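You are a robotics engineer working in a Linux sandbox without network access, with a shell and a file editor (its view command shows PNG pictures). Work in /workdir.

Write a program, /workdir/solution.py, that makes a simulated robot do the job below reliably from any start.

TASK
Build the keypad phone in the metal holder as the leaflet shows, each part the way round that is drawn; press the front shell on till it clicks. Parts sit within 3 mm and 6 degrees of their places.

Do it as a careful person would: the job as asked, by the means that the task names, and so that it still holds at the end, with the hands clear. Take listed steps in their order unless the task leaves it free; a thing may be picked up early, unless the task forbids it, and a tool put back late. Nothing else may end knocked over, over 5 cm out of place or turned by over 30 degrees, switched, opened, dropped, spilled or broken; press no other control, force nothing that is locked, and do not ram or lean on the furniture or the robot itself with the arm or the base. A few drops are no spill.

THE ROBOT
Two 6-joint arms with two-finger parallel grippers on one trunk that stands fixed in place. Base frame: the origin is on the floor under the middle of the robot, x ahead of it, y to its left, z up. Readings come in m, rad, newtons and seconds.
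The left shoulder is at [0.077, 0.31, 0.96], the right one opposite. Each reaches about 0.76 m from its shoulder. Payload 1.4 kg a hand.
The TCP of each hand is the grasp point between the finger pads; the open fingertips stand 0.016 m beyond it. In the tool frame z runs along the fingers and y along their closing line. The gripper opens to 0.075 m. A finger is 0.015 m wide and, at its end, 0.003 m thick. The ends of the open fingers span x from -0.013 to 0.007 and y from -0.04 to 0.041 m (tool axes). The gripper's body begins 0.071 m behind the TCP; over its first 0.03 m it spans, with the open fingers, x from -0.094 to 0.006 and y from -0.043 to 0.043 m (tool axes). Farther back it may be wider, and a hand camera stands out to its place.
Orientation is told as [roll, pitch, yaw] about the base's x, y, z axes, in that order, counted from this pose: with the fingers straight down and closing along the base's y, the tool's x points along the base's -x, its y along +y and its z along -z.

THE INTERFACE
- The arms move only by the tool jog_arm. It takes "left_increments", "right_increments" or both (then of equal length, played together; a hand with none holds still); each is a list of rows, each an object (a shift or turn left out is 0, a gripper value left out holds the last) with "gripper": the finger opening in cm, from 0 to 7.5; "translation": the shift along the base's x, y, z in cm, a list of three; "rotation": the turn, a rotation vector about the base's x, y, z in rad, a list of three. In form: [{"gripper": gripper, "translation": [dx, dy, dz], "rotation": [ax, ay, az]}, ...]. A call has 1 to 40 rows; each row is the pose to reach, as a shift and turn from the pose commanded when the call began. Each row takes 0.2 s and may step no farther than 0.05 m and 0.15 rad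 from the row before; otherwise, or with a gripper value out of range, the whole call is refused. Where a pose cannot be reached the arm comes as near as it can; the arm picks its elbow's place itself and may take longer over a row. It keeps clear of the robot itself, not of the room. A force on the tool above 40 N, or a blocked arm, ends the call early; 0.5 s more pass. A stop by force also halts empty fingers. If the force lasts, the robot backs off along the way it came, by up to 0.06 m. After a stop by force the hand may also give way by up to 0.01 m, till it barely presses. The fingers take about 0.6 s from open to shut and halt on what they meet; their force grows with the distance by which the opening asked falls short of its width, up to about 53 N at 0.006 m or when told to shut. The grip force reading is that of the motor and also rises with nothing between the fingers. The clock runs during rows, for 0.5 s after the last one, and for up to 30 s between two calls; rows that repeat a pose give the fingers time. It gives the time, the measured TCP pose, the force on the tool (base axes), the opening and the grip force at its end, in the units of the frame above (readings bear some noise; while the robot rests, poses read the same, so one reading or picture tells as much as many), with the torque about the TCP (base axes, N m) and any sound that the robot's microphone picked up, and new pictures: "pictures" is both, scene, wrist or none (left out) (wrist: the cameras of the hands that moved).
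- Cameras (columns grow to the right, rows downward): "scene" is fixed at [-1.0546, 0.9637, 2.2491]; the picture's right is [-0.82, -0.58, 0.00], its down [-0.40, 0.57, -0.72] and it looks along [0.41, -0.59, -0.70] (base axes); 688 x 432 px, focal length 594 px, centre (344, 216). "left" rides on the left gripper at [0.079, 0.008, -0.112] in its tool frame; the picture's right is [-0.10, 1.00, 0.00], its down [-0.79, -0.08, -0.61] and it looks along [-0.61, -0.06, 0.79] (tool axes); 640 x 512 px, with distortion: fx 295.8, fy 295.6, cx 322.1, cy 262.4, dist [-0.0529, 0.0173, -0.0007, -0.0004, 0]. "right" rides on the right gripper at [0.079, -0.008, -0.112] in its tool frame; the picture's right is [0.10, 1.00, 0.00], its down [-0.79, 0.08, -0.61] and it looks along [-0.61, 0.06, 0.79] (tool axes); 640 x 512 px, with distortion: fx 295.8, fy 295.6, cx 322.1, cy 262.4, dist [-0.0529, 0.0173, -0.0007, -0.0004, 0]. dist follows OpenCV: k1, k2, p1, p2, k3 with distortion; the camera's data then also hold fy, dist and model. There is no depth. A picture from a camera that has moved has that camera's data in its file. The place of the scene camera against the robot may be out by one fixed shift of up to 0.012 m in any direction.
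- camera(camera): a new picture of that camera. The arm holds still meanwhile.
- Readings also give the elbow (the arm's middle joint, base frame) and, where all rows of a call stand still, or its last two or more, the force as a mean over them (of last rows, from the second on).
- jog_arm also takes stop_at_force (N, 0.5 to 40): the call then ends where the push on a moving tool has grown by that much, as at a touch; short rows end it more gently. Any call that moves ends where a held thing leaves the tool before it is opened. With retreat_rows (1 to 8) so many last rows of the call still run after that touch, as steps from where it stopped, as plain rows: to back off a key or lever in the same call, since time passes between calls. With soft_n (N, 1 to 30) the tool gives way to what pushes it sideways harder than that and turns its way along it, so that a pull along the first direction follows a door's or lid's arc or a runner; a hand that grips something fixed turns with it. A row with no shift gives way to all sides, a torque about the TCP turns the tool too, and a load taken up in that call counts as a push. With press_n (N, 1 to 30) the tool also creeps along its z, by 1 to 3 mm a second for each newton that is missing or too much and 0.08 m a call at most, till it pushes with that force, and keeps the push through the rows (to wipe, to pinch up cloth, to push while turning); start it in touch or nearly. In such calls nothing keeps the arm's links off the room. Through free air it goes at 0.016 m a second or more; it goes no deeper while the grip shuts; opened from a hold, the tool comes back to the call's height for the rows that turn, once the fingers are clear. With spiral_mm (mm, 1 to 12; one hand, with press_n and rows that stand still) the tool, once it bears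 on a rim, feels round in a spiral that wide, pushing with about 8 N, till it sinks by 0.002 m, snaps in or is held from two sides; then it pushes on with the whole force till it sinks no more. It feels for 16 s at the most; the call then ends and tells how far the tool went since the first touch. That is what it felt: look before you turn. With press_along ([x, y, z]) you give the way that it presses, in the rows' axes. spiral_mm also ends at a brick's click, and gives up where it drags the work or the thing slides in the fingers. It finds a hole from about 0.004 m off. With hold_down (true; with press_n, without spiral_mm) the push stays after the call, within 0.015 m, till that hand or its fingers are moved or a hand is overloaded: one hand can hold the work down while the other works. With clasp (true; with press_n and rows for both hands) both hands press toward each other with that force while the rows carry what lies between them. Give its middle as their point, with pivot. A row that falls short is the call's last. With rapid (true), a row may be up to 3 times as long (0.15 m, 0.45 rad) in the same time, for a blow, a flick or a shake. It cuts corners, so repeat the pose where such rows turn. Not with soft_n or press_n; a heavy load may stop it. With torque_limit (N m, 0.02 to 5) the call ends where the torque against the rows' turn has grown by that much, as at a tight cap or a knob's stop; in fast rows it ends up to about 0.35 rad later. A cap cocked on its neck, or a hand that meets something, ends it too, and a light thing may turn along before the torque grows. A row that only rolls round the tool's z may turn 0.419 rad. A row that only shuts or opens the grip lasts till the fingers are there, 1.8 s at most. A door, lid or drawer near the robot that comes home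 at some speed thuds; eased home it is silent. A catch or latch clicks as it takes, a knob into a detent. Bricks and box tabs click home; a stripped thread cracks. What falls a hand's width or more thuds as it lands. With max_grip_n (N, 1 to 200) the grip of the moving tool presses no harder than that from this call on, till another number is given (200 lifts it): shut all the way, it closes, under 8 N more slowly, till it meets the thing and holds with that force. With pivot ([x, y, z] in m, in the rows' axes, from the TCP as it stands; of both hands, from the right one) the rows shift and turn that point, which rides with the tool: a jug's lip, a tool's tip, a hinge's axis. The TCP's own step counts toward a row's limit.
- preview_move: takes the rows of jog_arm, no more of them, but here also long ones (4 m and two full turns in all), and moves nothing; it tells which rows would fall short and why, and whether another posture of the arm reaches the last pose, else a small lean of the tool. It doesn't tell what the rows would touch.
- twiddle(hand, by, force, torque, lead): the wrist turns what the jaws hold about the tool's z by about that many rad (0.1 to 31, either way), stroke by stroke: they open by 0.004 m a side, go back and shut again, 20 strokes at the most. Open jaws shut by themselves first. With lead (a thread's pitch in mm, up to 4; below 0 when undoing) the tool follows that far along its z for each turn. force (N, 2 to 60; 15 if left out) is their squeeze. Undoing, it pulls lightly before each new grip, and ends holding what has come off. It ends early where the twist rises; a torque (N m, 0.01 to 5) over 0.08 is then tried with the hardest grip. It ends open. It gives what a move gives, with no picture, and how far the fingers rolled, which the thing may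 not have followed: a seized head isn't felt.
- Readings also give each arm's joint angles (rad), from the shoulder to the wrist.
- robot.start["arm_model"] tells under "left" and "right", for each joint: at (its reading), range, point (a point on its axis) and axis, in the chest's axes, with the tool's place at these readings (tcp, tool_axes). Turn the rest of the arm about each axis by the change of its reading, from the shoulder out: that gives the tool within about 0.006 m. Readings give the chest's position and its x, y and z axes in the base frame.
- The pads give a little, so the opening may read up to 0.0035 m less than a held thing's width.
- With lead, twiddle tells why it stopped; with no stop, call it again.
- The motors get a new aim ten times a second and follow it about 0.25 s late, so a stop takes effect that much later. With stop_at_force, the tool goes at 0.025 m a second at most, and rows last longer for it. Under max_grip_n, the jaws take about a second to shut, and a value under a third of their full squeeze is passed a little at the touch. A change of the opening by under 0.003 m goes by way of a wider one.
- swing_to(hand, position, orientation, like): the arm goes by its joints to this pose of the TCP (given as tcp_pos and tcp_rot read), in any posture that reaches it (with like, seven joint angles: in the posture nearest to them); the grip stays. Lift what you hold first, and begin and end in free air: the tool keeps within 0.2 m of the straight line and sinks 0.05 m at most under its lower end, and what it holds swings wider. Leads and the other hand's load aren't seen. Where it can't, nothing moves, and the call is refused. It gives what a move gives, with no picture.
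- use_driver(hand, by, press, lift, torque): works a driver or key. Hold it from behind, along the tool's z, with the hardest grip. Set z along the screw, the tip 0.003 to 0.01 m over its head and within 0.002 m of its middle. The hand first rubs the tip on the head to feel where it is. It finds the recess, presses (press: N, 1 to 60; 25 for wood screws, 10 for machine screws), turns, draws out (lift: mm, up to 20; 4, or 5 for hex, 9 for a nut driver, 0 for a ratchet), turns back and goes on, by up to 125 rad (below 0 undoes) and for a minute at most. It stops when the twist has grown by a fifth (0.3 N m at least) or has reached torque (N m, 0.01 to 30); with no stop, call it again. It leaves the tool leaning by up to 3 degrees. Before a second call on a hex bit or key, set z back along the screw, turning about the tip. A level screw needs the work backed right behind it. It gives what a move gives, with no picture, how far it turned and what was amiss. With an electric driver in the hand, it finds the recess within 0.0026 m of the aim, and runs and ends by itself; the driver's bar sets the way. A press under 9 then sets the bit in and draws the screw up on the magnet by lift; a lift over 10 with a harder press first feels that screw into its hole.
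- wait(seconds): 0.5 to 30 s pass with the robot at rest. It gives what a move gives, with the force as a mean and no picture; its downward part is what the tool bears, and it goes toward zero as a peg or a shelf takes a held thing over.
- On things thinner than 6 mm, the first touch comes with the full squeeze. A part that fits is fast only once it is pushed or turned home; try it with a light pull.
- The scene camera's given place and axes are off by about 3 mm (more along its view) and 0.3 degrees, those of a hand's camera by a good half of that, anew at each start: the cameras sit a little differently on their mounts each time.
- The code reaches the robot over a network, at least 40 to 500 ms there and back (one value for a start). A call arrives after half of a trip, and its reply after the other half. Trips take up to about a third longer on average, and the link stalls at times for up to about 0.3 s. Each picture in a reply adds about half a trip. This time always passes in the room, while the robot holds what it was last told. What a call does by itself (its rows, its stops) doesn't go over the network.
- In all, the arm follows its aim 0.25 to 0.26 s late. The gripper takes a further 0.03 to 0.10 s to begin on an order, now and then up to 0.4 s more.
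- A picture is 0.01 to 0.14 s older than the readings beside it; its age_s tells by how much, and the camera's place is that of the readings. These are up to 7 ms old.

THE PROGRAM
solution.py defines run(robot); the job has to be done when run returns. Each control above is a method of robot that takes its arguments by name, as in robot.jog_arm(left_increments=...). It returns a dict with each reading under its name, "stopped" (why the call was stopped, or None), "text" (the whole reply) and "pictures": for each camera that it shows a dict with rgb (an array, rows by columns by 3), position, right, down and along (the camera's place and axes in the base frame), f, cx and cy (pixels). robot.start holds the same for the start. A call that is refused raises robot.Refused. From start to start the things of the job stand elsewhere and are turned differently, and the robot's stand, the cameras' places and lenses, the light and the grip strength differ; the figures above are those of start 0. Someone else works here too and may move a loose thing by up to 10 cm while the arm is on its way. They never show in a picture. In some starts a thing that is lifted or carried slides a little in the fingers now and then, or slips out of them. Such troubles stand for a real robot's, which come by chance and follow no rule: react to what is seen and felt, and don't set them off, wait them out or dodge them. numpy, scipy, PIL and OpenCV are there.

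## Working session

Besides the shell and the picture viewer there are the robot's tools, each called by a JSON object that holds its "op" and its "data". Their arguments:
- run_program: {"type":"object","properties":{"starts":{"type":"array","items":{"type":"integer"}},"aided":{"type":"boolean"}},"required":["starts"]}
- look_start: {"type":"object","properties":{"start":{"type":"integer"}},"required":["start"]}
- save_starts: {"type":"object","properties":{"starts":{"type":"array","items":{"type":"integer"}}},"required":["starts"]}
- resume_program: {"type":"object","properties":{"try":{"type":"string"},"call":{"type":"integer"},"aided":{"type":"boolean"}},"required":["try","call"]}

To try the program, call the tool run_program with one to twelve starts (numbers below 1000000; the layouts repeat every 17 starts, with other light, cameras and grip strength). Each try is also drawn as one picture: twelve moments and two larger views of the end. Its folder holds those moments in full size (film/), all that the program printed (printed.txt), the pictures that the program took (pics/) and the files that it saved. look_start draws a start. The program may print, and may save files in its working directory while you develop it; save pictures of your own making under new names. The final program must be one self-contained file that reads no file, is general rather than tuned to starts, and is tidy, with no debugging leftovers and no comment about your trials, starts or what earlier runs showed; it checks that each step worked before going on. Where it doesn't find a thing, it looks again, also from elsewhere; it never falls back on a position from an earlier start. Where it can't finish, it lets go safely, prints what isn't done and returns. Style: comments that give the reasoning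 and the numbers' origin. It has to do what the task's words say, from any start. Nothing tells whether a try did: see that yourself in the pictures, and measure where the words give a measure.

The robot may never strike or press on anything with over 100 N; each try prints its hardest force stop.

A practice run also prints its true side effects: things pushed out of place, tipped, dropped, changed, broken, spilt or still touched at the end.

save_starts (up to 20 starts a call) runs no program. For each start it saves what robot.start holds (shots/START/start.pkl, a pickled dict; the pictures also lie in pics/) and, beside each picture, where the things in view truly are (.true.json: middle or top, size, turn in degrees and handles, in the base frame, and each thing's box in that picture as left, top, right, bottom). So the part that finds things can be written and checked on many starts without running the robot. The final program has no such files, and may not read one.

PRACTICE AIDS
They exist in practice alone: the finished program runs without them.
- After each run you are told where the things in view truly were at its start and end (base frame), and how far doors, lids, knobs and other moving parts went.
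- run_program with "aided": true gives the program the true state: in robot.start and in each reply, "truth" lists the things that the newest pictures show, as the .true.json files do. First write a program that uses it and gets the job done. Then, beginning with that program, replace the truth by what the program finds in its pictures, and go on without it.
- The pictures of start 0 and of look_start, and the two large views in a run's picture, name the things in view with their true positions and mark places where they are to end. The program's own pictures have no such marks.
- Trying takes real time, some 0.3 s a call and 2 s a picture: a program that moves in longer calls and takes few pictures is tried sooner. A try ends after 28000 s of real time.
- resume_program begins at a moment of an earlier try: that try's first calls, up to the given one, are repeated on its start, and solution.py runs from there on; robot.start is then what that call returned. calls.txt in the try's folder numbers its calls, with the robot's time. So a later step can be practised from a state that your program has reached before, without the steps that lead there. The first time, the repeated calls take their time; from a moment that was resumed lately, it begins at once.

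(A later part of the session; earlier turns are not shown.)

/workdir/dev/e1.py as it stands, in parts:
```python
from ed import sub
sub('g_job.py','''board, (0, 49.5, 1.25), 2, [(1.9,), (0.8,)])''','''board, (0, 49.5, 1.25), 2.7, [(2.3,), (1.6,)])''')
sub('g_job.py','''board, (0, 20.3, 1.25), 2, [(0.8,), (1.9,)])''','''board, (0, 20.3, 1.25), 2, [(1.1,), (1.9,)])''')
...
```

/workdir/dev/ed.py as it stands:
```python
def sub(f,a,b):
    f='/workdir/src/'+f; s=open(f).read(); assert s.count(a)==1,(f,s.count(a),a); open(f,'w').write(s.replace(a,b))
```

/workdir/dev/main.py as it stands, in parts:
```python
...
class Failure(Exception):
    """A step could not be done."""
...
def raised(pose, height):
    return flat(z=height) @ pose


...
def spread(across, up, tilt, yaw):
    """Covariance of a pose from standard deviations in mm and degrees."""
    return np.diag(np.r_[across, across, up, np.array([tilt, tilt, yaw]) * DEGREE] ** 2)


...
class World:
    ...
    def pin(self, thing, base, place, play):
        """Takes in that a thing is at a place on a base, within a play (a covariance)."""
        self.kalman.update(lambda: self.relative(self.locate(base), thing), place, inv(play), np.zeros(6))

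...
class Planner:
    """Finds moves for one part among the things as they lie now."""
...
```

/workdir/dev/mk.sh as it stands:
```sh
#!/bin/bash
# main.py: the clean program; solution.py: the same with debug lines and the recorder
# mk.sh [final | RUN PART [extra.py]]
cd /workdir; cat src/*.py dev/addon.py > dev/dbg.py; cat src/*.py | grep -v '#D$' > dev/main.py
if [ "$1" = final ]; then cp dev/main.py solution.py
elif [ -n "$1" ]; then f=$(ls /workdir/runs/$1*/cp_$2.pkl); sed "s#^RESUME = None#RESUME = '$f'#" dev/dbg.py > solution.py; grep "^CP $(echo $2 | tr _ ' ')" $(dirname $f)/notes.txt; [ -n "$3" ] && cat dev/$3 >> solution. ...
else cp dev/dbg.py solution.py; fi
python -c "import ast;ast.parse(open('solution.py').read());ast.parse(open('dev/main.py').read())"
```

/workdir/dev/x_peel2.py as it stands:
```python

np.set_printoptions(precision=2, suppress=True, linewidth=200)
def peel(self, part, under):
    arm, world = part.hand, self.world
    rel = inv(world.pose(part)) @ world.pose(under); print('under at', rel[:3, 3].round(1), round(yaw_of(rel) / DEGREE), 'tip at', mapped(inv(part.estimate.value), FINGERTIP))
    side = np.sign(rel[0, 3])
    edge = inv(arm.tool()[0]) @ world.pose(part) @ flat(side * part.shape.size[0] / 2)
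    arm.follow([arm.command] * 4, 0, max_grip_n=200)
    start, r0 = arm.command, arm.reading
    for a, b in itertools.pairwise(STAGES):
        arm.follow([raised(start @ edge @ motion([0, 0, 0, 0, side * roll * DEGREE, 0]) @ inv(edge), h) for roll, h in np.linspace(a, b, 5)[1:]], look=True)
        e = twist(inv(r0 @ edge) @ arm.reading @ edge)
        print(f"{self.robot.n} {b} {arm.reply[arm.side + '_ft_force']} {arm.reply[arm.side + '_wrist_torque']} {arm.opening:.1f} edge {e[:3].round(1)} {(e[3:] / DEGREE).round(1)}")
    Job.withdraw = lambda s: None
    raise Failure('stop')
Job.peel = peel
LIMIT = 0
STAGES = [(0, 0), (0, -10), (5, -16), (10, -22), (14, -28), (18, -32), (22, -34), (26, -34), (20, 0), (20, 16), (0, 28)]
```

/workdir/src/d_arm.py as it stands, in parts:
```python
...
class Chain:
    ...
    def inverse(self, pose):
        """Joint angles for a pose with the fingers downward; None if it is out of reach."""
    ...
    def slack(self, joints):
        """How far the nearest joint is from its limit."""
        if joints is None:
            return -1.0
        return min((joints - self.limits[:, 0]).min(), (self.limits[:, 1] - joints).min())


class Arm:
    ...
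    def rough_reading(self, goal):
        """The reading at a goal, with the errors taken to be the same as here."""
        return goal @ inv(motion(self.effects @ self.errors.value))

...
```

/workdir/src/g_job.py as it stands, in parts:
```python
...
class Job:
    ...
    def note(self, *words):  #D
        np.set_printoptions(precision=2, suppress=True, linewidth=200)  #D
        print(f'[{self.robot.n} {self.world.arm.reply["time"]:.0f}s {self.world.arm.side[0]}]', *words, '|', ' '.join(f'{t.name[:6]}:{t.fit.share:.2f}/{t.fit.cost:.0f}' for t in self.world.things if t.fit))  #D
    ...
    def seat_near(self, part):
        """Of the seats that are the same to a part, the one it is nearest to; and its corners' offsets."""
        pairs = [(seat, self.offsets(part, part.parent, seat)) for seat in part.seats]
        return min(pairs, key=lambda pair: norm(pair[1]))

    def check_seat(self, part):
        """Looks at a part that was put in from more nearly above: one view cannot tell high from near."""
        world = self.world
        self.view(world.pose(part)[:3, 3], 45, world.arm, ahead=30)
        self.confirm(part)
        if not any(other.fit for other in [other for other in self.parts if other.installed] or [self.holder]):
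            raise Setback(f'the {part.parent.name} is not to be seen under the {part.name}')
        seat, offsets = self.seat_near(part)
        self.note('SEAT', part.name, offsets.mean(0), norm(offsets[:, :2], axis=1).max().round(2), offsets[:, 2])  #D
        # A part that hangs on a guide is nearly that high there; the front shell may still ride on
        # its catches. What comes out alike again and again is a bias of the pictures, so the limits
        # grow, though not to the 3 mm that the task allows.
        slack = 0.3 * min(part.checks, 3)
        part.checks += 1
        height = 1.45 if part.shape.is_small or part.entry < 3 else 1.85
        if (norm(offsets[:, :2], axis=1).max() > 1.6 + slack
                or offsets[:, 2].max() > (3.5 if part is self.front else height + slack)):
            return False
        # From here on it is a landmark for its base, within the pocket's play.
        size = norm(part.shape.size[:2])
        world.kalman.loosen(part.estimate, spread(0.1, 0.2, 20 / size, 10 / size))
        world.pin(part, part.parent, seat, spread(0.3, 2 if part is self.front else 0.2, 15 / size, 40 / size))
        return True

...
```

```bash
cd /workdir/dev && python - <<'EOF'
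from ed import sub
sub('g_job.py', """        seat, offsets = self.seat_near(part)
        self.note('SEAT',""", """        seat, offsets = self.seat_near(part)
        if offsets[:, 2].max() < -0.5:       # it cannot be under its seat, so it is nearer than it seems
            world.pin(part, part.parent, seat, spread(50, 0.2, 50, 50))
            seat, offsets = self.seat_near(part)
        self.note('SEAT',""")
EOF
cat x_only.py; cat > x_oldstrain.py <<'EOF'

def _strain(self, arm, tool):
    tool = arm.rough_reading(tool)
    low = arm.chain.inverse(raised(tool, 10))
    high = arm.chain.inverse(raised(tool, 55)) if arm.chain.slack(low) > 0.09 else None
    if arm.chain.slack(high) < 0.09 or high[2] < 0.35:
        return None
    return 0.1 / arm.chain.slack(low) + 12 * max(0, 0.95 - low[2])
Planner.strain = _strain
_install = Job.install
def _until(job, part):
    if part.name == 'rear camera': raise Failure('test ends here')
    _install(job, part)
Job.install = _until
EOF
cd .. && bash dev/mk.sh 054_start221 torch x_oldstrain.py
```

```text
_install = Job.install
def install(self, part):
    if part is not self.rear: raise Failure('stop')
    _install(self, part)
Job.install = install
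CP torch call 104
```

{"op": "resume_program", "data": {"try": "054_start221", "call": 104}}

```text
start 221: the program ran to its end; ended at 636 s after 115 calls; force stops 0; side effects: none; picture: runs/055_start221/film.png
truly, at the start (base frame, m): rear shell middle [0.523, 0.0, 0.758], turned 158.0 degrees; small battery middle [0.386, 0.19, 0.755], turned 89.0 degrees; loudspeaker middle [0.466, 0.189, 0.755], turned -1.0 degrees; rear camera middle [0.521, 0.188, 0.755], turned -91.0 degrees; torch module middle [0.535, 0.102, 0.755], turned -1.0 degrees; main board middle [0.483, -0.125, 0.754], turned -92.0 degrees; display module middle [0.459, -0.219, 0.754], turned 88.0 degrees; earpiece middle [0.534, -0.222, 0.754], turned -92.0 degrees; keypad middle [0.614, -0.225, 0.756], turned -92.0 degrees; front shell middle [0.638, -0.134, 0.75], turned -92.0 degrees; brown mailer left front ear middle [0.376, -0.555, 0.741], turned to -0.0 degrees (shut 90.0, open 0.0); brown mailer left wall top middle [0.455, -0.513, 0.741], turned to -0.0 degrees (shut 90.0, open 0.0); brown mailer left outer wall middle [0.455, -0.545, 0.741], turned to -0.0 degrees (shut 90.0, open 0.0); brown mailer left inner wall middle [0.455, -0.481, 0.741], turned to -0.0 degrees (shut 90.0, open 0.0); brown mailer front wall middle [0.375, -0.665, 0.741], turned to 0.0 degrees (shut 90.0, open 0.0); brown mailer middle [0.455, -0.665, 0.741], turned -90.0 degrees
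truly, at the end (base frame, m): rear shell middle [0.505, -0.02, 0.756], turned -90.0 degrees; small battery middle [0.482, -0.021, 0.755], turned -90.0 degrees; loudspeaker middle [0.519, -0.021, 0.755], turned 90.0 degrees; vibration motor middle [0.537, -0.03, 0.755], turned 150.0 degrees; torch module middle [0.554, -0.021, 0.755], turned 90.0 degrees; main board middle [0.483, -0.125, 0.754], turned -92.0 degrees; display module middle [0.459, -0.219, 0.754], turned 88.0 degrees; earpiece middle [0.534, -0.222, 0.754], turned -92.0 degrees; keypad middle [0.614, -0.225, 0.756], turned -92.0 degrees; front shell middle [0.638, -0.134, 0.75], turned -92.0 degrees; brown mailer left front ear middle [0.376, -0.555, 0.741], turned to -0.0 degrees (shut 90.0, open 0.0); mended phone middle [0.455, -0.36, 0.748], turned -86.0 degrees; brown mailer left inner wall middle [0.455, -0.481, 0.741], turned to -0.0 degrees (shut 90.0, open 0.0); brown mailer left wall top middle [0.455, -0.513, 0.741], turned to -0.0 degrees (shut 90.0, open 0.0); brown mailer left outer wall middle [0.455, -0.545, 0.741], turned to -0.0 degrees (shut 90.0, open 0.0); brown mailer front wall middle [0.375, -0.665, 0.741], turned to 0.0 degrees (shut 90.0, open 0.0)
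truly, parts that move: brown mailer left front ear turns from 90 (shut) to 0 (open) degrees: -0 at the start, -0 to -0 on the way, -0 at the end; brown mailer left wall top turns from 90 (shut) to 0 (open) degrees: -0 at the start, -0 to -0 on the way, -0 at the end; brown mailer left outer wall turns from 90 (shut) to 0 (open) degrees: -0 at the start, -0 to -0 on the way, -0 at the end; brown mailer left inner wall turns from 90 (shut) to 0 (open) degrees: -0 at the start, -0 to -0 on the way, -0 at the end; brown mailer front wall turns from 90 (shut) to 0 (open) degrees: 0 at the start, 0 to 0 on the way, 0 at the end; brown mailer left back ear turns from 90 (shut) to 0 (open) degrees: 0 at the start, 0 to 0 on the way, 0 at the end
resumed 311.6 311.6 [-0.1 -0.1 -0.2]
Giving up: test ends here. Not done: fitting the rear camera, fitting the main board, fitting the earpiece, fitting the display, fitting the keypad, fitting the front shell, pressing the front shell on.
real seconds 365
```

```bash
cd /workdir && grep -n "is_newly_found" src/*.py; grep "SEAT\|PLAN" runs/055_start221/notes.txt | cut -d'|' -f1; sed -i 's/^    if .time. in now: print(.resumed./    job.motor.is_newly_found = not job.motor.installed\n&/' dev/addon.py && bash dev/mk.sh 054_start221 motor x_oldstrain.py
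```

```text
src/e_world.py:11:        self.known = self.is_newly_found = False
src/e_world.py:252:        thing.known = thing.is_newly_found = True
src/g_job.py:537:        motor.is_newly_found = False
src/g_job.py:551:                if part is self.motor and part.is_newly_found:
[107 312s l] PLAN torch left lean 30 tip 2.9 width 16.2 gaps (4.5, 1.6) to rear shell 180 yaw -92 cost 10.3 
[144 416s l] SEAT torch [-0.32 -0.22  0.23] 0.42 [0.27 0.1  0.19 0.36] 
[147 416s l] PLAN loudspeaker left lean 25 tip 2.9 width 24.0 gaps (4.5, 4.5) to rear shell 0 yaw -92 cost 4.1 
[171 498s l] SEAT loudspeaker [ 0.12 -0.33 -0.04] 0.46 [-0.1   0.03  0.03 -0.1 ] 
[180 511s l] PLAN motor left lean 20 tip 2.9 width 12.0 gaps (4.5, 4.5) to battery 45 yaw 26 cost 1.2 
[199 568s l] PLAN motor right lean 20 tip 2.9 width 12.0 gaps (4.5, 4.5) to rear shell 0 yaw 45 cost 2.5 
[218 629s r] SEAT motor [-0.24  0.03 -0.32] 0.24 [-0.51 -0.29 -0.12 -0.34] 
CP motor call 161
```

{"op": "resume_program", "data": {"try": "054_start221", "call": 161}}

```text
start 221: the program ran to its end; ended at 790 s after 96 calls; force stops 0; side effects: none; picture: runs/056_start221/film.png
truly, at the start (base frame, m): rear shell middle [0.523, 0.0, 0.758], turned 158.0 degrees; small battery middle [0.386, 0.19, 0.755], turned 89.0 degrees; loudspeaker middle [0.466, 0.189, 0.755], turned -1.0 degrees; rear camera middle [0.521, 0.188, 0.755], turned -91.0 degrees; torch module middle [0.535, 0.102, 0.755], turned -1.0 degrees; main board middle [0.483, -0.125, 0.754], turned -92.0 degrees; display module middle [0.459, -0.219, 0.754], turned 88.0 degrees; earpiece middle [0.534, -0.222, 0.754], turned -92.0 degrees; keypad middle [0.614, -0.225, 0.756], turned -92.0 degrees; front shell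 middle [0.638, -0.134, 0.75], turned -92.0 degrees; brown mailer left front ear middle [0.376, -0.555, 0.741], turned to -0.0 degrees (shut 90.0, open 0.0); brown mailer left wall top middle [0.455, -0.513, 0.741], turned to -0.0 degrees (shut 90.0, open 0.0); brown mailer left outer wall middle [0.455, -0.545, 0.741], turned to -0.0 degrees (shut 90.0, open 0.0); brown mailer left inner wall middle [0.455, -0.481, 0.741], turned to -0.0 degrees (shut 90.0, open 0.0); brown mailer front wall middle [0.375, -0.665, 0.741], turned to 0.0 degrees (shut 90.0, open 0.0); brown mailer middle [0.455, -0.665, 0.741], turned -90.0 degrees
truly, at the end (base frame, m): rear shell middle [0.505, -0.02, 0.756], turned -90.0 degrees; small battery middle [0.481, -0.019, 0.755], turned -90.0 degrees; loudspeaker middle [0.52, -0.019, 0.755], turned 90.0 degrees; rear camera middle [0.521, 0.188, 0.755], turned -91.0 degrees; vibration motor middle [0.538, -0.029, 0.755], turned -103.0 degrees; torch module middle [0.553, -0.02, 0.755], turned 90.0 degrees; main board middle [0.483, -0.125, 0.754], turned -92.0 degrees; display module middle [0.459, -0.219, 0.754], turned 88.0 degrees; earpiece middle [0.534, -0.222, 0.754], turned -92.0 degrees; keypad middle [0.614, -0.225, 0.756], turned -92.0 degrees; front shell middle [0.638, -0.134, 0.75], turned -92.0 degrees; brown mailer left front ear middle [0.376, -0.555, 0.741], turned to -0.0 degrees (shut 90.0, open 0.0); mended phone middle [0.455, -0.36, 0.748], turned -86.0 degrees; brown mailer left inner wall middle [0.455, -0.481, 0.741], turned to -0.0 degrees (shut 90.0, open 0.0); brown mailer left outer wall middle [0.455, -0.545, 0.741], turned to -0.0 degrees (shut 90.0, open 0.0); brown mailer front wall middle [0.375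, -0.665, 0.741], turned to 0.0 degrees (shut 90.0, open 0.0)
truly, parts that move: brown mailer left front ear turns from 90 (shut) to 0 (open) degrees: -0 at the start, -0 to -0 on the way, -0 at the end; brown mailer left wall top turns from 90 (shut) to 0 (open) degrees: -0 at the start, -0 to -0 on the way, -0 at the end; brown mailer left outer wall turns from 90 (shut) to 0 (open) degrees: -0 at the start, -0 to -0 on the way, -0 at the end; brown mailer left inner wall turns from 90 (shut) to 0 (open) degrees: -0 at the start, -0 to -0 on the way, -0 at the end; brown mailer front wall turns from 90 (shut) to 0 (open) degrees: 0 at the start, 0 to 0 on the way, 0 at the end; brown mailer left back ear turns from 90 (shut) to 0 (open) degrees: 0 at the start, 0 to 0 on the way, 0 at the end
resumed 499.3 499.4 [-0.7  0.4 -1.3]
Trying again: the motor does not go into its place.
Trying again: the motor is not down in its seat.
Giving up: test ends here. Not done: fitting the rear camera, fitting the main board, fitting the earpiece, fitting the display, fitting the keypad, fitting the front shell, pressing the front shell on.
real seconds 373
```

```bash
cd /workdir && cut -d'|' -f1 runs/056_start221/notes.txt | cut -c1-150 | grep -v "\] go " | head -120
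```

```text
resumed 499.3 499.4 [-0.7  0.4 -1.3]
CP motor call 161
[164 499s l] PLAN motor left lean 25 tip 2.9 width 12.0 gaps (4.5, 4.5) to rear shell 0 yaw -1 cost 7.1 
[165 511s l] stand [ 0.08  0.48 -0.97] 
[167 518s l] hover [0.87 0.07 7.62] 
[168 521s l] down [0.17 0.21 0.67] 
[169 525s l] down [1.31 0.37 1.35] 
[170 528s l] down [0.75 0.93 0.1 ] 
[172 532s l] crept [0.16 1.22 1.39] 
[175 537s l] down [1.02 1.02 0.64] 
[177 540s l] crept [1.23 1.22 1.04] 
[177 540s l] shut 11.0 12.0 16.6 
[178 542s l] lifted 11.0 [ 1.62  0.06  0.67 -0.    0.02 -0.  ] [ 0.1   0.4   0.34  0.   -0.   -0.  ] 
[179 548s l] at [-0.58  0.66 15.41] 0.91 [0.17 0.6  0.43] [1.1, -0.6, 1.1] 
[180 551s l] at [-0.95 -0.67  2.38] 1.17 [0.15 0.59 0.42] [-0.8, 0.7, -0.1] 
[181 554s l] TOUCH [-0.28 -0.23 -0.14 -0.19] [-0.7, 0.5, 1.3] 
[181 554s l] at [0.57 0.1  0.  ] 0.58 [0.14 0.32 0.14] [-0.7, 0.5, 1.3] 
[181 554s l] tips 1.33 2.9 
[182 559s l] at [-2.12 -2.46  2.29] 3.25 [0.12 0.33 0.21] [2.6, -2.6, -0.4] 
[183 563s l] at [0.82 1.33 9.54] 1.61 [0.12 0.33 0.21] [-1.3, 1.0, 0.6] 
[184 566s l] at [0.99 1.09 6.31] 1.48 [0.11 0.32 0.21] [0.0, -0.5, 1.2] 
[185 570s l] at [0.21 0.31 3.72] 0.38 [0.11 0.32 0.21] [-1.8, 2.8, 0.8] 
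[186 572s l] sunk 
[186 572s l] at [0.81 0.16 1.23] 0.82 [0.12 0.31 0.2 ] [-1.3, 2.3, 1.1] 
[187 577s l] rubbed 
[187 577s l] at [0.92 0.91 1.25] 1.3 [0.12 0.32 0.21] [-1.8, 1.4, 1.2] 
[188 581s l] at [-0.68 -0.76  1.26] 1.02 [0.11 0.3  0.2 ] [3.0, -3.3, 1.2] 
[189 585s l] at [0.66 0.64 7.21] 0.95 [0.11 0.31 0.21] [-2.1, 1.4, 0.1] 
[190 588s l] at [-0.37 -0.23  3.31] 0.45 [0.1  0.31 0.2 ] [1.6, -1.2, 0.6] 
[191 591s l] sunk 
[191 591s l] at [0.49 0.85 1.2 ] 1.0 [0.11 0.31 0.21] [2.3, -1.9, 1.6] 
[192 596s l] rubbed 
[192 596s l] at [1.01 1.33 1.29] 1.67 [0.11 0.32 0.21] [0.5, -0.7, 2.4] 
[193 600s l] at [1.32 0.02 7.6 ] 1.33 [0.1  0.31 0.21] [1.8, 0.2, 1.3] 
[194 603s l] at [-1.16  0.44  2.1 ] 1.26 [0.1  0.31 0.2 ] [2.3, -2.6, 0.2] 
[195 607s l] at [2.25 0.54 8.07] 2.32 [0.1  0.3  0.21] [1.0, -0.5, 0.1] 
[196 611s l] at [-0.69 -0.16  1.18] 0.71 [0.09 0.29 0.2 ] [3.3, -2.2, 0.9] 
[197 613s l] sunk 
[197 613s l] at [0.28 0.84 1.16] 0.89 [0.1  0.31 0.21] [2.8, -1.4, 1.2] 
[198 618s l] rubbed 
[198 618s l] at [1.06 0.94 1.24] 1.44 [0.11 0.31 0.21] [-0.3, 0.4, 1.6] 
[199 622s l] at [-0.83 -0.95  1.43] 1.27 [0.1  0.29 0.2 ] [-0.6, 0.9, 0.2] 
[200 626s l] at [-2.37 -1.37  2.45] 2.75 [0.09 0.28 0.2 ] [2.0, 0.0, 0.1] 
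Trying again: the motor does not go into its place.
[201 630s l] at [-1.61 -0.36 16.39] 1.65 [0.1  0.29 0.21] [1.4, -0.5, 0.7] 
[202 634s l] at [-0.09 -1.77  2.35] 1.79 [0.09 0.29 0.21] [1.2, -2.4, 0.2] 
[203 636s l] TOUCH [-0.37 -0.32 -0.37 -0.43] [0.2, -0.7, 2.3] 
[203 636s l] at [ 1.09 -0.88 -0.11] 1.42 [0.09 0.22 0.12] [0.2, -0.7, 2.3] 
[210 650s l] PLAN motor right lean 20 tip 2.9 width 12.0 gaps (4.5, 4.5) to rear shell 0 yaw 0 cost 2.3 
[213 666s r] hover [1.11 0.13 7.45] 
[214 670s r] down [0.3  0.08 1.41] 
[215 673s r] down [0.77 0.16 0.19] 
[217 677s r] crept [1.51 0.78 0.76] 
[217 677s r] shut 10.6 12.0 24.8 
[218 678s r] lifted 10.6 [-2.11 -0.01  0.23  0.    0.04 -0.  ] [-0.03  0.33  0.28  0.    0.    0.  ] 
[219 682s r] at [ 0.69  1.02 15.43] 1.27 [0.17 0.56 0.5 ] [1.4, 1.2, 1.3] 
[220 685s r] at [-0.04 -0.41  2.79] 0.42 [0.15 0.56 0.5 ] [-1.2, -0.9, 0.5] 
[221 688s r] TOUCH [-0.16 -0.16 -0.14 -0.14] [-1.2, -1.2, 1.8] 
[221 688s r] at [-0.19 -0.47 -0.01] 0.51 [0.13 0.26 0.14] [-1.2, -1.2, 1.8] 
[221 688s r] tips 3.24 2.9 
[222 692s r] at [0.72 0.46 8.87] 0.87 [0.12 0.28 0.22] [0.9, 0.3, -0.1] 
[223 696s r] at [ 1.04 -0.93  6.06] 1.39 [0.11 0.27 0.21] [-2.6, -0.7, 0.2] 
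[224 699s r] at [-0.46 -0.24  3.82] 0.53 [0.1  0.26 0.21] [0.4, 0.4, 0.1] 
[225 702s r] sunk 
[225 702s r] at [-0.58 -0.18  0.63] 0.61 [0.11 0.27 0.21] [-3.2, -1.4, 1.9] 
[230 711s r] SEAT motor [-0.74  0.77  1.26] 1.09 [0.63 1.62 1.89 0.89] 
Trying again: the motor is not down in its seat.
[233 711s r] PLAN motor right lean 20 tip 3.6 width 12.0 gaps (4.5, 4.5) to rear shell 0 yaw 0 cost 2.9 
[236 725s r] hover [1.13 0.95 8.31] 
[237 729s r] down [1.77 0.79 0.68] 
[238 732s r] down [0.94 0.81 0.72] 
[239 736s r] down [0.16 0.82 1.72] 
[240 740s r] down [0.14 1.3  1.15] 
[241 744s r] down [1.35 1.6  0.3 ] 
[243 747s r] crept [1.16 0.01 0.45] 
[243 747s r] shut 11.0 12.0 13.1 
[244 749s r] lifted 11.0 [ 0.63  0.01  1.7  -0.    0.01  0.  ] [ 0.09  1.34  1.14  0.01 -0.   -0.  ] 
[245 753s r] at [ 1.63  1.12 16.68] 1.98 [0.17 0.55 0.44] [0.2, -1.0, 0.2] 
[246 757s r] at [0.23 0.24 1.84] 0.33 [0.15 0.54 0.43] [0.8, 0.5, 1.1] 
[247 759s r] TOUCH [0.48 0.51 0.46 0.42] [0.8, 0.2, 2.0] 
[247 759s r] at [-0.08  0.81  0.07] 0.82 [0.13 0.29 0.14] [0.8, 0.2, 2.0] 
[247 759s r] tips 1.96 3.6 
[248 764s r] at [ 0.44 -0.46 11.21] 0.68 [0.12 0.3  0.21] [-0.6, -0.5, 1.1] 
[249 767s r] at [-0.18  1.01  4.41] 1.04 [0.11 0.29 0.2 ] [3.0, 1.3, -0.4] 
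[250 771s r] at [-0.15 -0.23  4.36] 0.3 [0.1  0.28 0.2 ] [-7.7, -3.9, -0.2] 
[251 774s r] sunk 
[251 774s r] at [-0.21 -0.57  0.51] 0.62 [0.11 0.28 0.2 ] [-7.7, -4.0, 3.2] 
[256 783s r] SEAT motor [-0.19 -0.28  0.48] 0.35 [0.32 0.55 0.64 0.4 ] 
CP rear camera call 256
Giving up: test ends here. Not done: fitting the rear camera, fitting the main board, fitting the earpiece, fitting the display, fitting the keypad, f
```

```bash
cd /workdir/dev && wc -l x_two.py x_pull.py x_peel.py x_peel2.py x_tap.py x_lib.py && cat x_two.py | cut -c1-220; echo ------; cat x_pull.py | cut -c1-220; grep -n "def rear_shape" -A42 ../src/b_shapes.py | cut -c1-150; grep -n "def board_shape" -A32 ../src/b_shapes.py | cut -c1-150
```

```text
   42 x_two.py
    7 x_pull.py
   25 x_peel.py
   18 x_peel2.py
   57 x_tap.py
   41 x_lib.py
  190 total
def both(job, rows, look=True):
    L, R = job.world.arms
    reply = job.robot.jog_arm(left_increments=[L.row(p) for p in rows[L]], right_increments=[R.row(p) for p in rows[R]], pictures='wrist')
    for arm in (L, R):
        arm.reply, arm.command, arm.reading = reply, rows[arm][-1], arm.read(reply); arm.opening = 1000 * reply[arm.side + '_grip_width']
    if reply['stopped'] or 'out of reach' in reply['text']: print(reply['text'][:300]); raise Failure('stop')
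def _run(robot):
    job, w, L, R, rear, board = setup(robot)
    job.find(board, w.pose(rear)[:3, 3]); print(rel(job))
    over = inv(w.pose(board)) @ w.pose(rear); under = inv(over)
    side = np.sign(over[0, 3])          # the side of the board on which the shell sticks out
    A, B = R, L
    local = min((motion([0, 0, 0, 0, -side * ROLL_A * DEGREE, 0]) @ tips_at(0, GRIP_Y, -4, yaw, LEAN_A) for yaw in (90, -90)), key=lambda l: abs(A.chain.heading(w.pose(board) @ l)[1]))
    print('A clear', job.is_clear(A, w.pose(board) @ local))
    settle(job, A, board, local, 50)
    A.grip(0, max_grip_n=200)
    w.hand_over(board, A); w.centre(board, local)
    A.follow([A.command] * 2, look=True, wobble=0); relook(job, A, rear); print('gripped', ft(A), rel(job))
    job.make_way = lambda arm: None
    end = -np.sign(under[1, 3])
    for lean in (42,):
        hold = tips_at(0, end * ALONG, TIP, -90 * end, lean)
        goal = w.pose(rear) @ hold
        ok = B.chain.slack(B.chain.inverse(goal)) > 0.1 and B.is_clear(raised(goal, -35))  or lean == 42
        print('B clear', lean, ok, round(B.chain.heading(goal)[1] / DEGREE))
        if ok: break
    else: return
    job.go(B, raised(flat(0, 50, 0) @ goal, 30), 61); job.go(B, raised(flat(0, 32, 0) @ goal, 20), 61); job.go(B, raised(flat(0, 15, 0) @ goal, 15), 61)
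    settle(job, B, rear, hold, 61, heights=(10,))
    B.grip(0, max_grip_n=200); print('B', ft(B), 'n', robot.n)
    pivot = w.pose(board) @ flat(side * 20.35, over[1, 3], 1)
    pa = inv(A.tool()[0]) @ pivot; sa, sb, ra, rb = A.command, B.command, A.reading, B.reading
    def poses(roll, ha, hb):
        return raised(sa @ pa @ motion([0, 0, 0, 0, -side * roll * DEGREE, 0]) @ inv(pa), ha), raised(sb, hb)
    for a, b in itertools.pairwise(STAGES):
        rows = [poses(*s) for s in np.linspace(a, b, 6)[1:]]
        both(job, {A: [r[0] for r in rows], B: [r[1] for r in rows]})
        e = twist(inv(ra @ pa) @ A.reading @ pa)
        print(robot.n, b, ft(A), 'edge', e[:3].round(1), (e[3:] / DEGREE).round(1), '\n    ', ft(B), (B.reading - rb)[:3, 3].round(1))
GRIP_Y, LEAN_A, ALONG, TIP = -25, 10, 54, 4
STAGES = [(0, 0, 0), (0, 20, 20), (8, 26, 20), (16, 32, 18), (24, 36, 16), (32, 40, 14), (40, 44, 12), (20, 30, 20)]
ROLL_A = 5
------

def _pull(self, front):
    move = self.planner.plan(front, self.lying(front))
    self.pick(front, move)
    print('lifted', move.arm.reply['right_ft_force'])
    self.withdraw = lambda: None
Job.snap = _pull
99:def rear_shape():
100-    shape = Shape(52, 122, 3.5)      # height of the rim; the corner posts stand higher
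101-    for s in (-1, 1):
102-        for z, kind, side, end in ((3.5, TOP, 46, 13), (0, FOOT, 56, 21)):
103-            shape.line((s * 26.15, -side, z), (s * 26.15, side, z), (s, 0, 0), 'red', kind, 'outline')
104-            shape.line((-end, s * 61.1, z), (end, s * 61.1, z), (0, s, 0), 'red', kind, 'outline')
105-        shape.line((s * 22.6, -46, 3.5), (s * 22.6, 46, 3.5), (-s, 0, 0), 'lit red', MARK, 'rim')
106-        shape.line((-13, s * 57.75, 3.5), (13, s * 57.75, 3.5), (0, -s, 0), 'lit red', MARK, 'rim')
107-    for pocket in ((0, 14.1, 24.6, 13.6), (-9.5, 32.1, 12.6, 12.6), (9.5, 32.1, 12.6, 12.6),
108-                   (0, 48.15, 16.6, 8.6)):
109-        shape.ring(rectangle(*pocket), 1.2, 'shaded red', FOOT, 'pockets', hole=True)
110-    shape.screens = [prism(rectangle(sx * 20, sy * 54, 10, 13), 3.5, 12) for sx, sy in QUADRANTS]
111-    shape.solids = shape.screens + [prism(rectangle(0, 0, 52, 122), 0, 3.7)]
112-    return shape.finish()
113-
114-
115-def front_shape():
116-    shape = Shape(52, 122, 12.8)
117-    shape.block(rectangle(0, 0, 51.9, 121.9, 4), 0, 12.8, 'red')
118-    shape.ring(rectangle(0, 22.15, 31.9, 34.8), 12.8, 'red', TOP, 'screen window', hole=True)
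119-    shape.ring(rectangle(0, -29.1, 34.3, 44.2), 12.8, 'red', TOP, 'key window', hole=True)
120-    shape.ring(rectangle(0, 49.45, 12.1, 1.9), 12.8, 'red', MARK, 'outline', hole=True)     # the slot
121-    return shape.finish()
122-
123-
124-def board_shape():
125-    shape = Shape(40.7, 110.6, 1.25)
126-    for z, kind in ((1.25, TOP), (0, FOOT)):     # the stretches that are free of guides
127-        for s in (-1, 1):
128-            for a, b in ((-42, -17), (8, 31)):
129-                shape.line((s * 20.35, a, z), (s * 20.35, b, z), (s, 0, 0), 'green', kind, 'outline')
130-            shape.line((s * 11, 55.3, z), (s * 19, 55.3, z), (0, 1, 0), 'green', kind, 'outline')
131-        shape.line((-7, -55.3, z), (7, -55.3, z), (0, -1, 0), 'green', kind, 'outline')
132-    shape.ring(rectangle(0, 21.1, 26.2, 30.25), 1.25, 'green', MARK, 'outline', hole=True)     # the shield
133-    for column, row in itertools.product((-1, 0, 1), range(6)):
134-        shape.ring(circle(10.9 * column, -9.36 - 7.51 * row, 2.2, 6), 1.25, 'red', MARK, 'dots')
135-    shape.solids = [prism(rectangle(0, 0, 40.7, 110.6), 0, 1.25),
136-                    prism(rectangle(0, 49.5, 16, 9), 1.25, 2.8)]
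137-    return shape.finish()
138-
139-
140-def battery_shape():
141-    shape = Shape(36, 52, 6.7)
124:def board_shape():
125-    shape = Shape(40.7, 110.6, 1.25)
126-    for z, kind in ((1.25, TOP), (0, FOOT)):     # the stretches that are free of guides
127-        for s in (-1, 1):
128-            for a, b in ((-42, -17), (8, 31)):
129-                shape.line((s * 20.35, a, z), (s * 20.35, b, z), (s, 0, 0), 'green', kind, 'outline')
130-            shape.line((s * 11, 55.3, z), (s * 19, 55.3, z), (0, 1, 0), 'green', kind, 'outline')
131-        shape.line((-7, -55.3, z), (7, -55.3, z), (0, -1, 0), 'green', kind, 'outline')
132-    shape.ring(rectangle(0, 21.1, 26.2, 30.25), 1.25, 'green', MARK, 'outline', hole=True)     # the shield
133-    for column, row in itertools.product((-1, 0, 1), range(6)):
134-        shape.ring(circle(10.9 * column, -9.36 - 7.51 * row, 2.2, 6), 1.25, 'red', MARK, 'dots')
135-    shape.solids = [prism(rectangle(0, 0, 40.7, 110.6), 0, 1.25),
136-                    prism(rectangle(0, 49.5, 16, 9), 1.25, 2.8)]
137-    return shape.finish()
138-
139-
140-def battery_shape():
141-    shape = Shape(36, 52, 6.7)
142-    shape.ring(rectangle(0, -2.7, 36.15, 47), 6.7, 'blue', TOP, 'outline', skip=1)
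143-    shape.ring(rectangle(0, 0, 36.15, 52.4), 0, 'blue', FOOT, 'outline')
144-    shape.line((-18, 20.8, 6.7), (18, 20.8, 6.7), (0, 1, 0), 'blue', MARK, 'strip')
145-    shape.ring(rectangle(0, 23.5, 36.15, 5.4), 6.7, 'light', MARK, 'strip', skip=3)
146-    for x in (4.03, 9.06, 14.09):
147-        shape.ring(rectangle(x, 23.6, 3.2, 3.5), 6.7, 'yellow', MARK, 'strip')
148-    shape.solids = [prism(rectangle(0, 0, 36, 52), 0, 6.7)]
149-    return shape.finish()
150-
151-
152-def display_shape():
153-    shape = Shape(34.7, 43, 4.5)
154-    shape.block(rectangle(0, 0, 34.7, 43), 0, 4.5, 'light', foot=False)
155-    shape.ring(rectangle(0, 2.45, 32, 35.5), 4.5, 'dark', MARK, 'screen')
156-    shape.ring(rectangle(0, -19.13, 22.1, 4.75), 4.5, 'yellow', MARK, 'flex')
```

```bash
cd /workdir && cut -d'|' -f1 runs/054_start224/notes.txt | cut -c1-170 | grep -v "\] go \|found" | head -50; cat dev/pics.py | head -20
```

```text
CP rear shell call 18
[20 69s r] PLAN rear shell right lean 10 tip 0.6 width 52.0 gaps (4.5, 4.5) to holder 0 yaw 87 cost 0.7 
[23 83s r] hover [0.15 0.44 5.56] 
[24 87s r] down [0.44 1.23 0.49] 
[25 90s r] down [0.64 0.13 0.94] 
[26 94s r] down [0.35 0.34 0.35] 
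[28 96s r] crept [0.2  0.84 0.56] 
[28 96s r] shut 51.5 52.0 13.0 
Trying again: the main board has come up with the rear shell.
[30 101s r] at [ 0.15 -0.44 14.07] 0.56 [0.22 0.28 0.29] [-0.5, -0.6, 0.0] 
[31 104s r] at [ 0.9  -0.22  3.24] 0.98 [0.19 0.25 0.26] [-0.1, -0.7, 0.3] 
[32 107s r] slid [-0.04 -0.49  1.07 -0.04  0.    0.  ] 0 
[32 107s r] TOUCH [3.09 0.42 0.32 2.99] [0.5, -1.0, 4.5] 
[32 107s r] at [0.8  0.06 0.85] 0.89 [0.22 0.27 0.14] [0.5, -1.0, 4.5] 
[39 127s r] over [-3.45  2.26 40.46] 
[40 130s r] over [-0.06 -1.6  10.06] 
[41 133s r] over [ 0.58 -0.08  2.45] 
[42 136s r] PRESS 4.0 False [-0.3, -0.8, 3.4] 
[45 142s r] TAPPED [-38.64  15.28  -1.66  -0.07  -0.09   1.54] 
[47 142s r] PLAN rear shell right lean 15 tip 0.6 width 52.0 gaps (4.5, 4.5) to holder 0 yaw 87 cost 1.0 
[50 156s r] hover [0.33 0.3  5.26] 
[51 160s r] down [1.01 0.05 0.71] 
[52 163s r] down [0.05 0.67 0.42] 
[54 166s r] crept [0.48 1.35 1.31] 
[54 166s r] shut 51.5 52.0 14.7 
Trying again: the main board has come up with the rear shell.
[56 171s r] at [ 0.8  -1.16 14.88] 1.56 [0.21 0.28 0.26] [-0.4, -0.5, 0.4] 
[57 174s r] at [-0.82 -0.54  2.32] 1.19 [0.18 0.25 0.24] [0.1, -0.7, 1.9] 
[58 176s r] slid [-0.02 -0.31  1.73 -0.03  0.    0.  ] 0 
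[58 176s r] TOUCH [ 1.48 -0.83 -0.66  1.66] [-0.3, -0.9, 4.5] 
[58 176s r] at [-0.81 -0.59  0.6 ] 1.19 [0.21 0.27 0.14] [-0.3, -0.9, 4.5] 
Giving up: the rear shell is jammed in the main board, and is left rather than forced. Not done: fitting the rear shell, fitting the battery, fitting the torch, fitting t
"""pics.py RUN n1,n2 [x0,y0,x1,y1 scale cols]"""
from replay import *
r=Replay(sys.argv[1]); ims=[]; box=list(map(int,sys.argv[3].split(','))) if len(sys.argv)>3 else [0,0,640,512]; k=float(sys.argv[4]) if len(sys.argv)>4 else 1
for n in map(int,sys.argv[2].split(',')):
    for h in('left','right','scene'):
        if (n,h) in r.files:
            im=cv2.imread(r.files[n,h])[box[1]:box[3],box[0]:box[2],::-1]; im=cv2.resize(im,None,fx=k,fy=k,interpolation=cv2.INTER_CUBIC); cv2.putText(im,str(n),(5,20),0,.7,(255,255,255),2); ims.append(im)
save('/tmp/a.png',tile(ims,int(sys.argv[5]) if len(sys.argv)>5 else 3))
```

```bash
cd /workdir/dev && rm -f /tmp/a.png && python pics.py 054_start224 21,26,29,30 0,0,640,512 1.2 2 && grep -c . ../runs/054_start237/notes.txt && cut -d'|' -f1 ../runs/054_start237/notes.txt | cut -c1-170 | grep -v "\] go \|found" | head -60
```

```text
118
CP rear shell call 19
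[21 69s r] over [ 1.36 -0.45 37.42] 
[22 72s r] over [-0.75  2.37 11.61] 
[23 75s r] over [0.08 0.57 2.96] 
[24 77s r] PRESS 4.0 False [-1.0, 0.3, 3.5] 
[27 83s r] TAPPED [-20.73  30.7    0.99   0.    -0.02  -1.53] 
[29 83s r] PLAN rear shell right lean 10 tip 0.6 width 52.0 gaps (1.6, 4.5) to holder 0 yaw -88 cost 4.6 
[32 98s r] hover [0.43 0.38 4.81] 
[33 102s r] down [0.81 1.06 0.91] 
[34 105s r] down [0.54 1.42 3.26] 
[35 109s r] down [0.15 0.77 1.38] 
[36 112s r] down [0.96 0.12 1.2 ] 
[37 116s r] down [0.58 1.36 3.27] 
[38 119s r] down [0.57 0.43 1.49] 
[39 123s r] down [0.75 0.62 1.46] 
[40 126s r] down [0.41 0.92 1.35] 
[41 130s r] down [0.31 0.85 1.48] 
Trying again: the fingers do not get down around the rear shell.
[44 140s r] over [ 0.83  0.69 35.01] 
[45 144s r] over [-0.17  1.    9.47] 
[46 147s r] over [-0.05 -0.31  4.23] 
[47 149s r] PRESS 4.0 False [-0.1, -0.9, 3.9] 
[50 155s r] TAPPED [-20.59  30.56   0.74  -0.    -0.03  -1.51] 
[53 162s r] PLAN rear shell left lean 20 tip 6 width 50 gaps (4.5, 4.5) to holder 0 yaw -87 cost 4.5 
[56 176s l] hover [0.2  0.49 0.75] 
[57 180s l] down [0.19 0.48 0.61] 
[58 183s l] down [0.24 1.42 1.04] 
[59 187s l] down [0.48 0.19 0.8 ] 
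[60 190s l] down [0.08 0.56 0.99] 
[61 194s l] down [0.45 0.2  0.43] 
[63 197s l] crept [0.28 0.22 0.9 ] 
[63 197s l] shut 47.2 50 14.4 
Trying again: the main board has come up with the rear shell.
[65 202s l] at [ 0.46 -1.79 12.65] 1.85 [0.16 0.36 0.28] [1.4, -1.7, -0.4] 
[66 205s l] at [ 0.32 -0.48  2.03] 0.72 [0.14 0.33 0.26] [-0.7, -0.4, 0.7] 
[67 208s l] TOUCH [-0.89 -0.79 -0.69 -0.79] [2.1, -0.9, 2.8] 
[67 208s l] at [-0.44 -0.1  -0.18] 0.52 [0.14 0.25 0.13] [2.1, -0.9, 2.8] 
[75 230s r] over [-0.41 -0.31 39.62] 
[76 233s r] over [0.13 0.35 9.48] 
[77 236s r] over [ 0.81 -0.21  3.84] 
[78 239s r] PRESS 4.0 False [-0.5, -0.8, 2.2] 
[81 245s r] TAPPED [-20.56  30.47   1.11  -0.    -0.02  -1.51] 
[83 245s r] PLAN rear shell right lean 10 tip 1.4 width 52.0 gaps (4.5, 4.5) to holder 0 yaw -87 cost 4.7 
[86 260s r] hover [0.83 0.78 5.34] 
[87 263s r] down [0.28 0.56 0.59] 
[88 267s r] down [0.49 0.97 0.55] 
[90 270s r] crept [0.55 1.09 0.72] 
[90 270s r] shut 51.2 52.0 11.6 
Trying again: the main board has come up with the rear shell.
[92 275s r] at [ 0.38  0.9  13.68] 1.09 [0.15 0.21 0.28] [-0.2, -0.1, 0.3] 
[93 278s r] at [-0.39  0.51  2.91] 0.76 [0.14 0.18 0.25] [0.5, -0.1, 0.9] 
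[94 281s r] TOUCH [-0.01  0.6   0.44 -0.16] [-0.8, -1.1, 2.4] 
[94 281s r] at [-0.22  0.46  0.2 ] 0.65 [0.13 0.16 0.13] [-0.8, -1.1, 2.4] 
Giving up: the rear shell is jammed in the main board, and is left rather than forced. Not done: fitting the rear shell, fitting the battery, fitting the torch, fitting t
```

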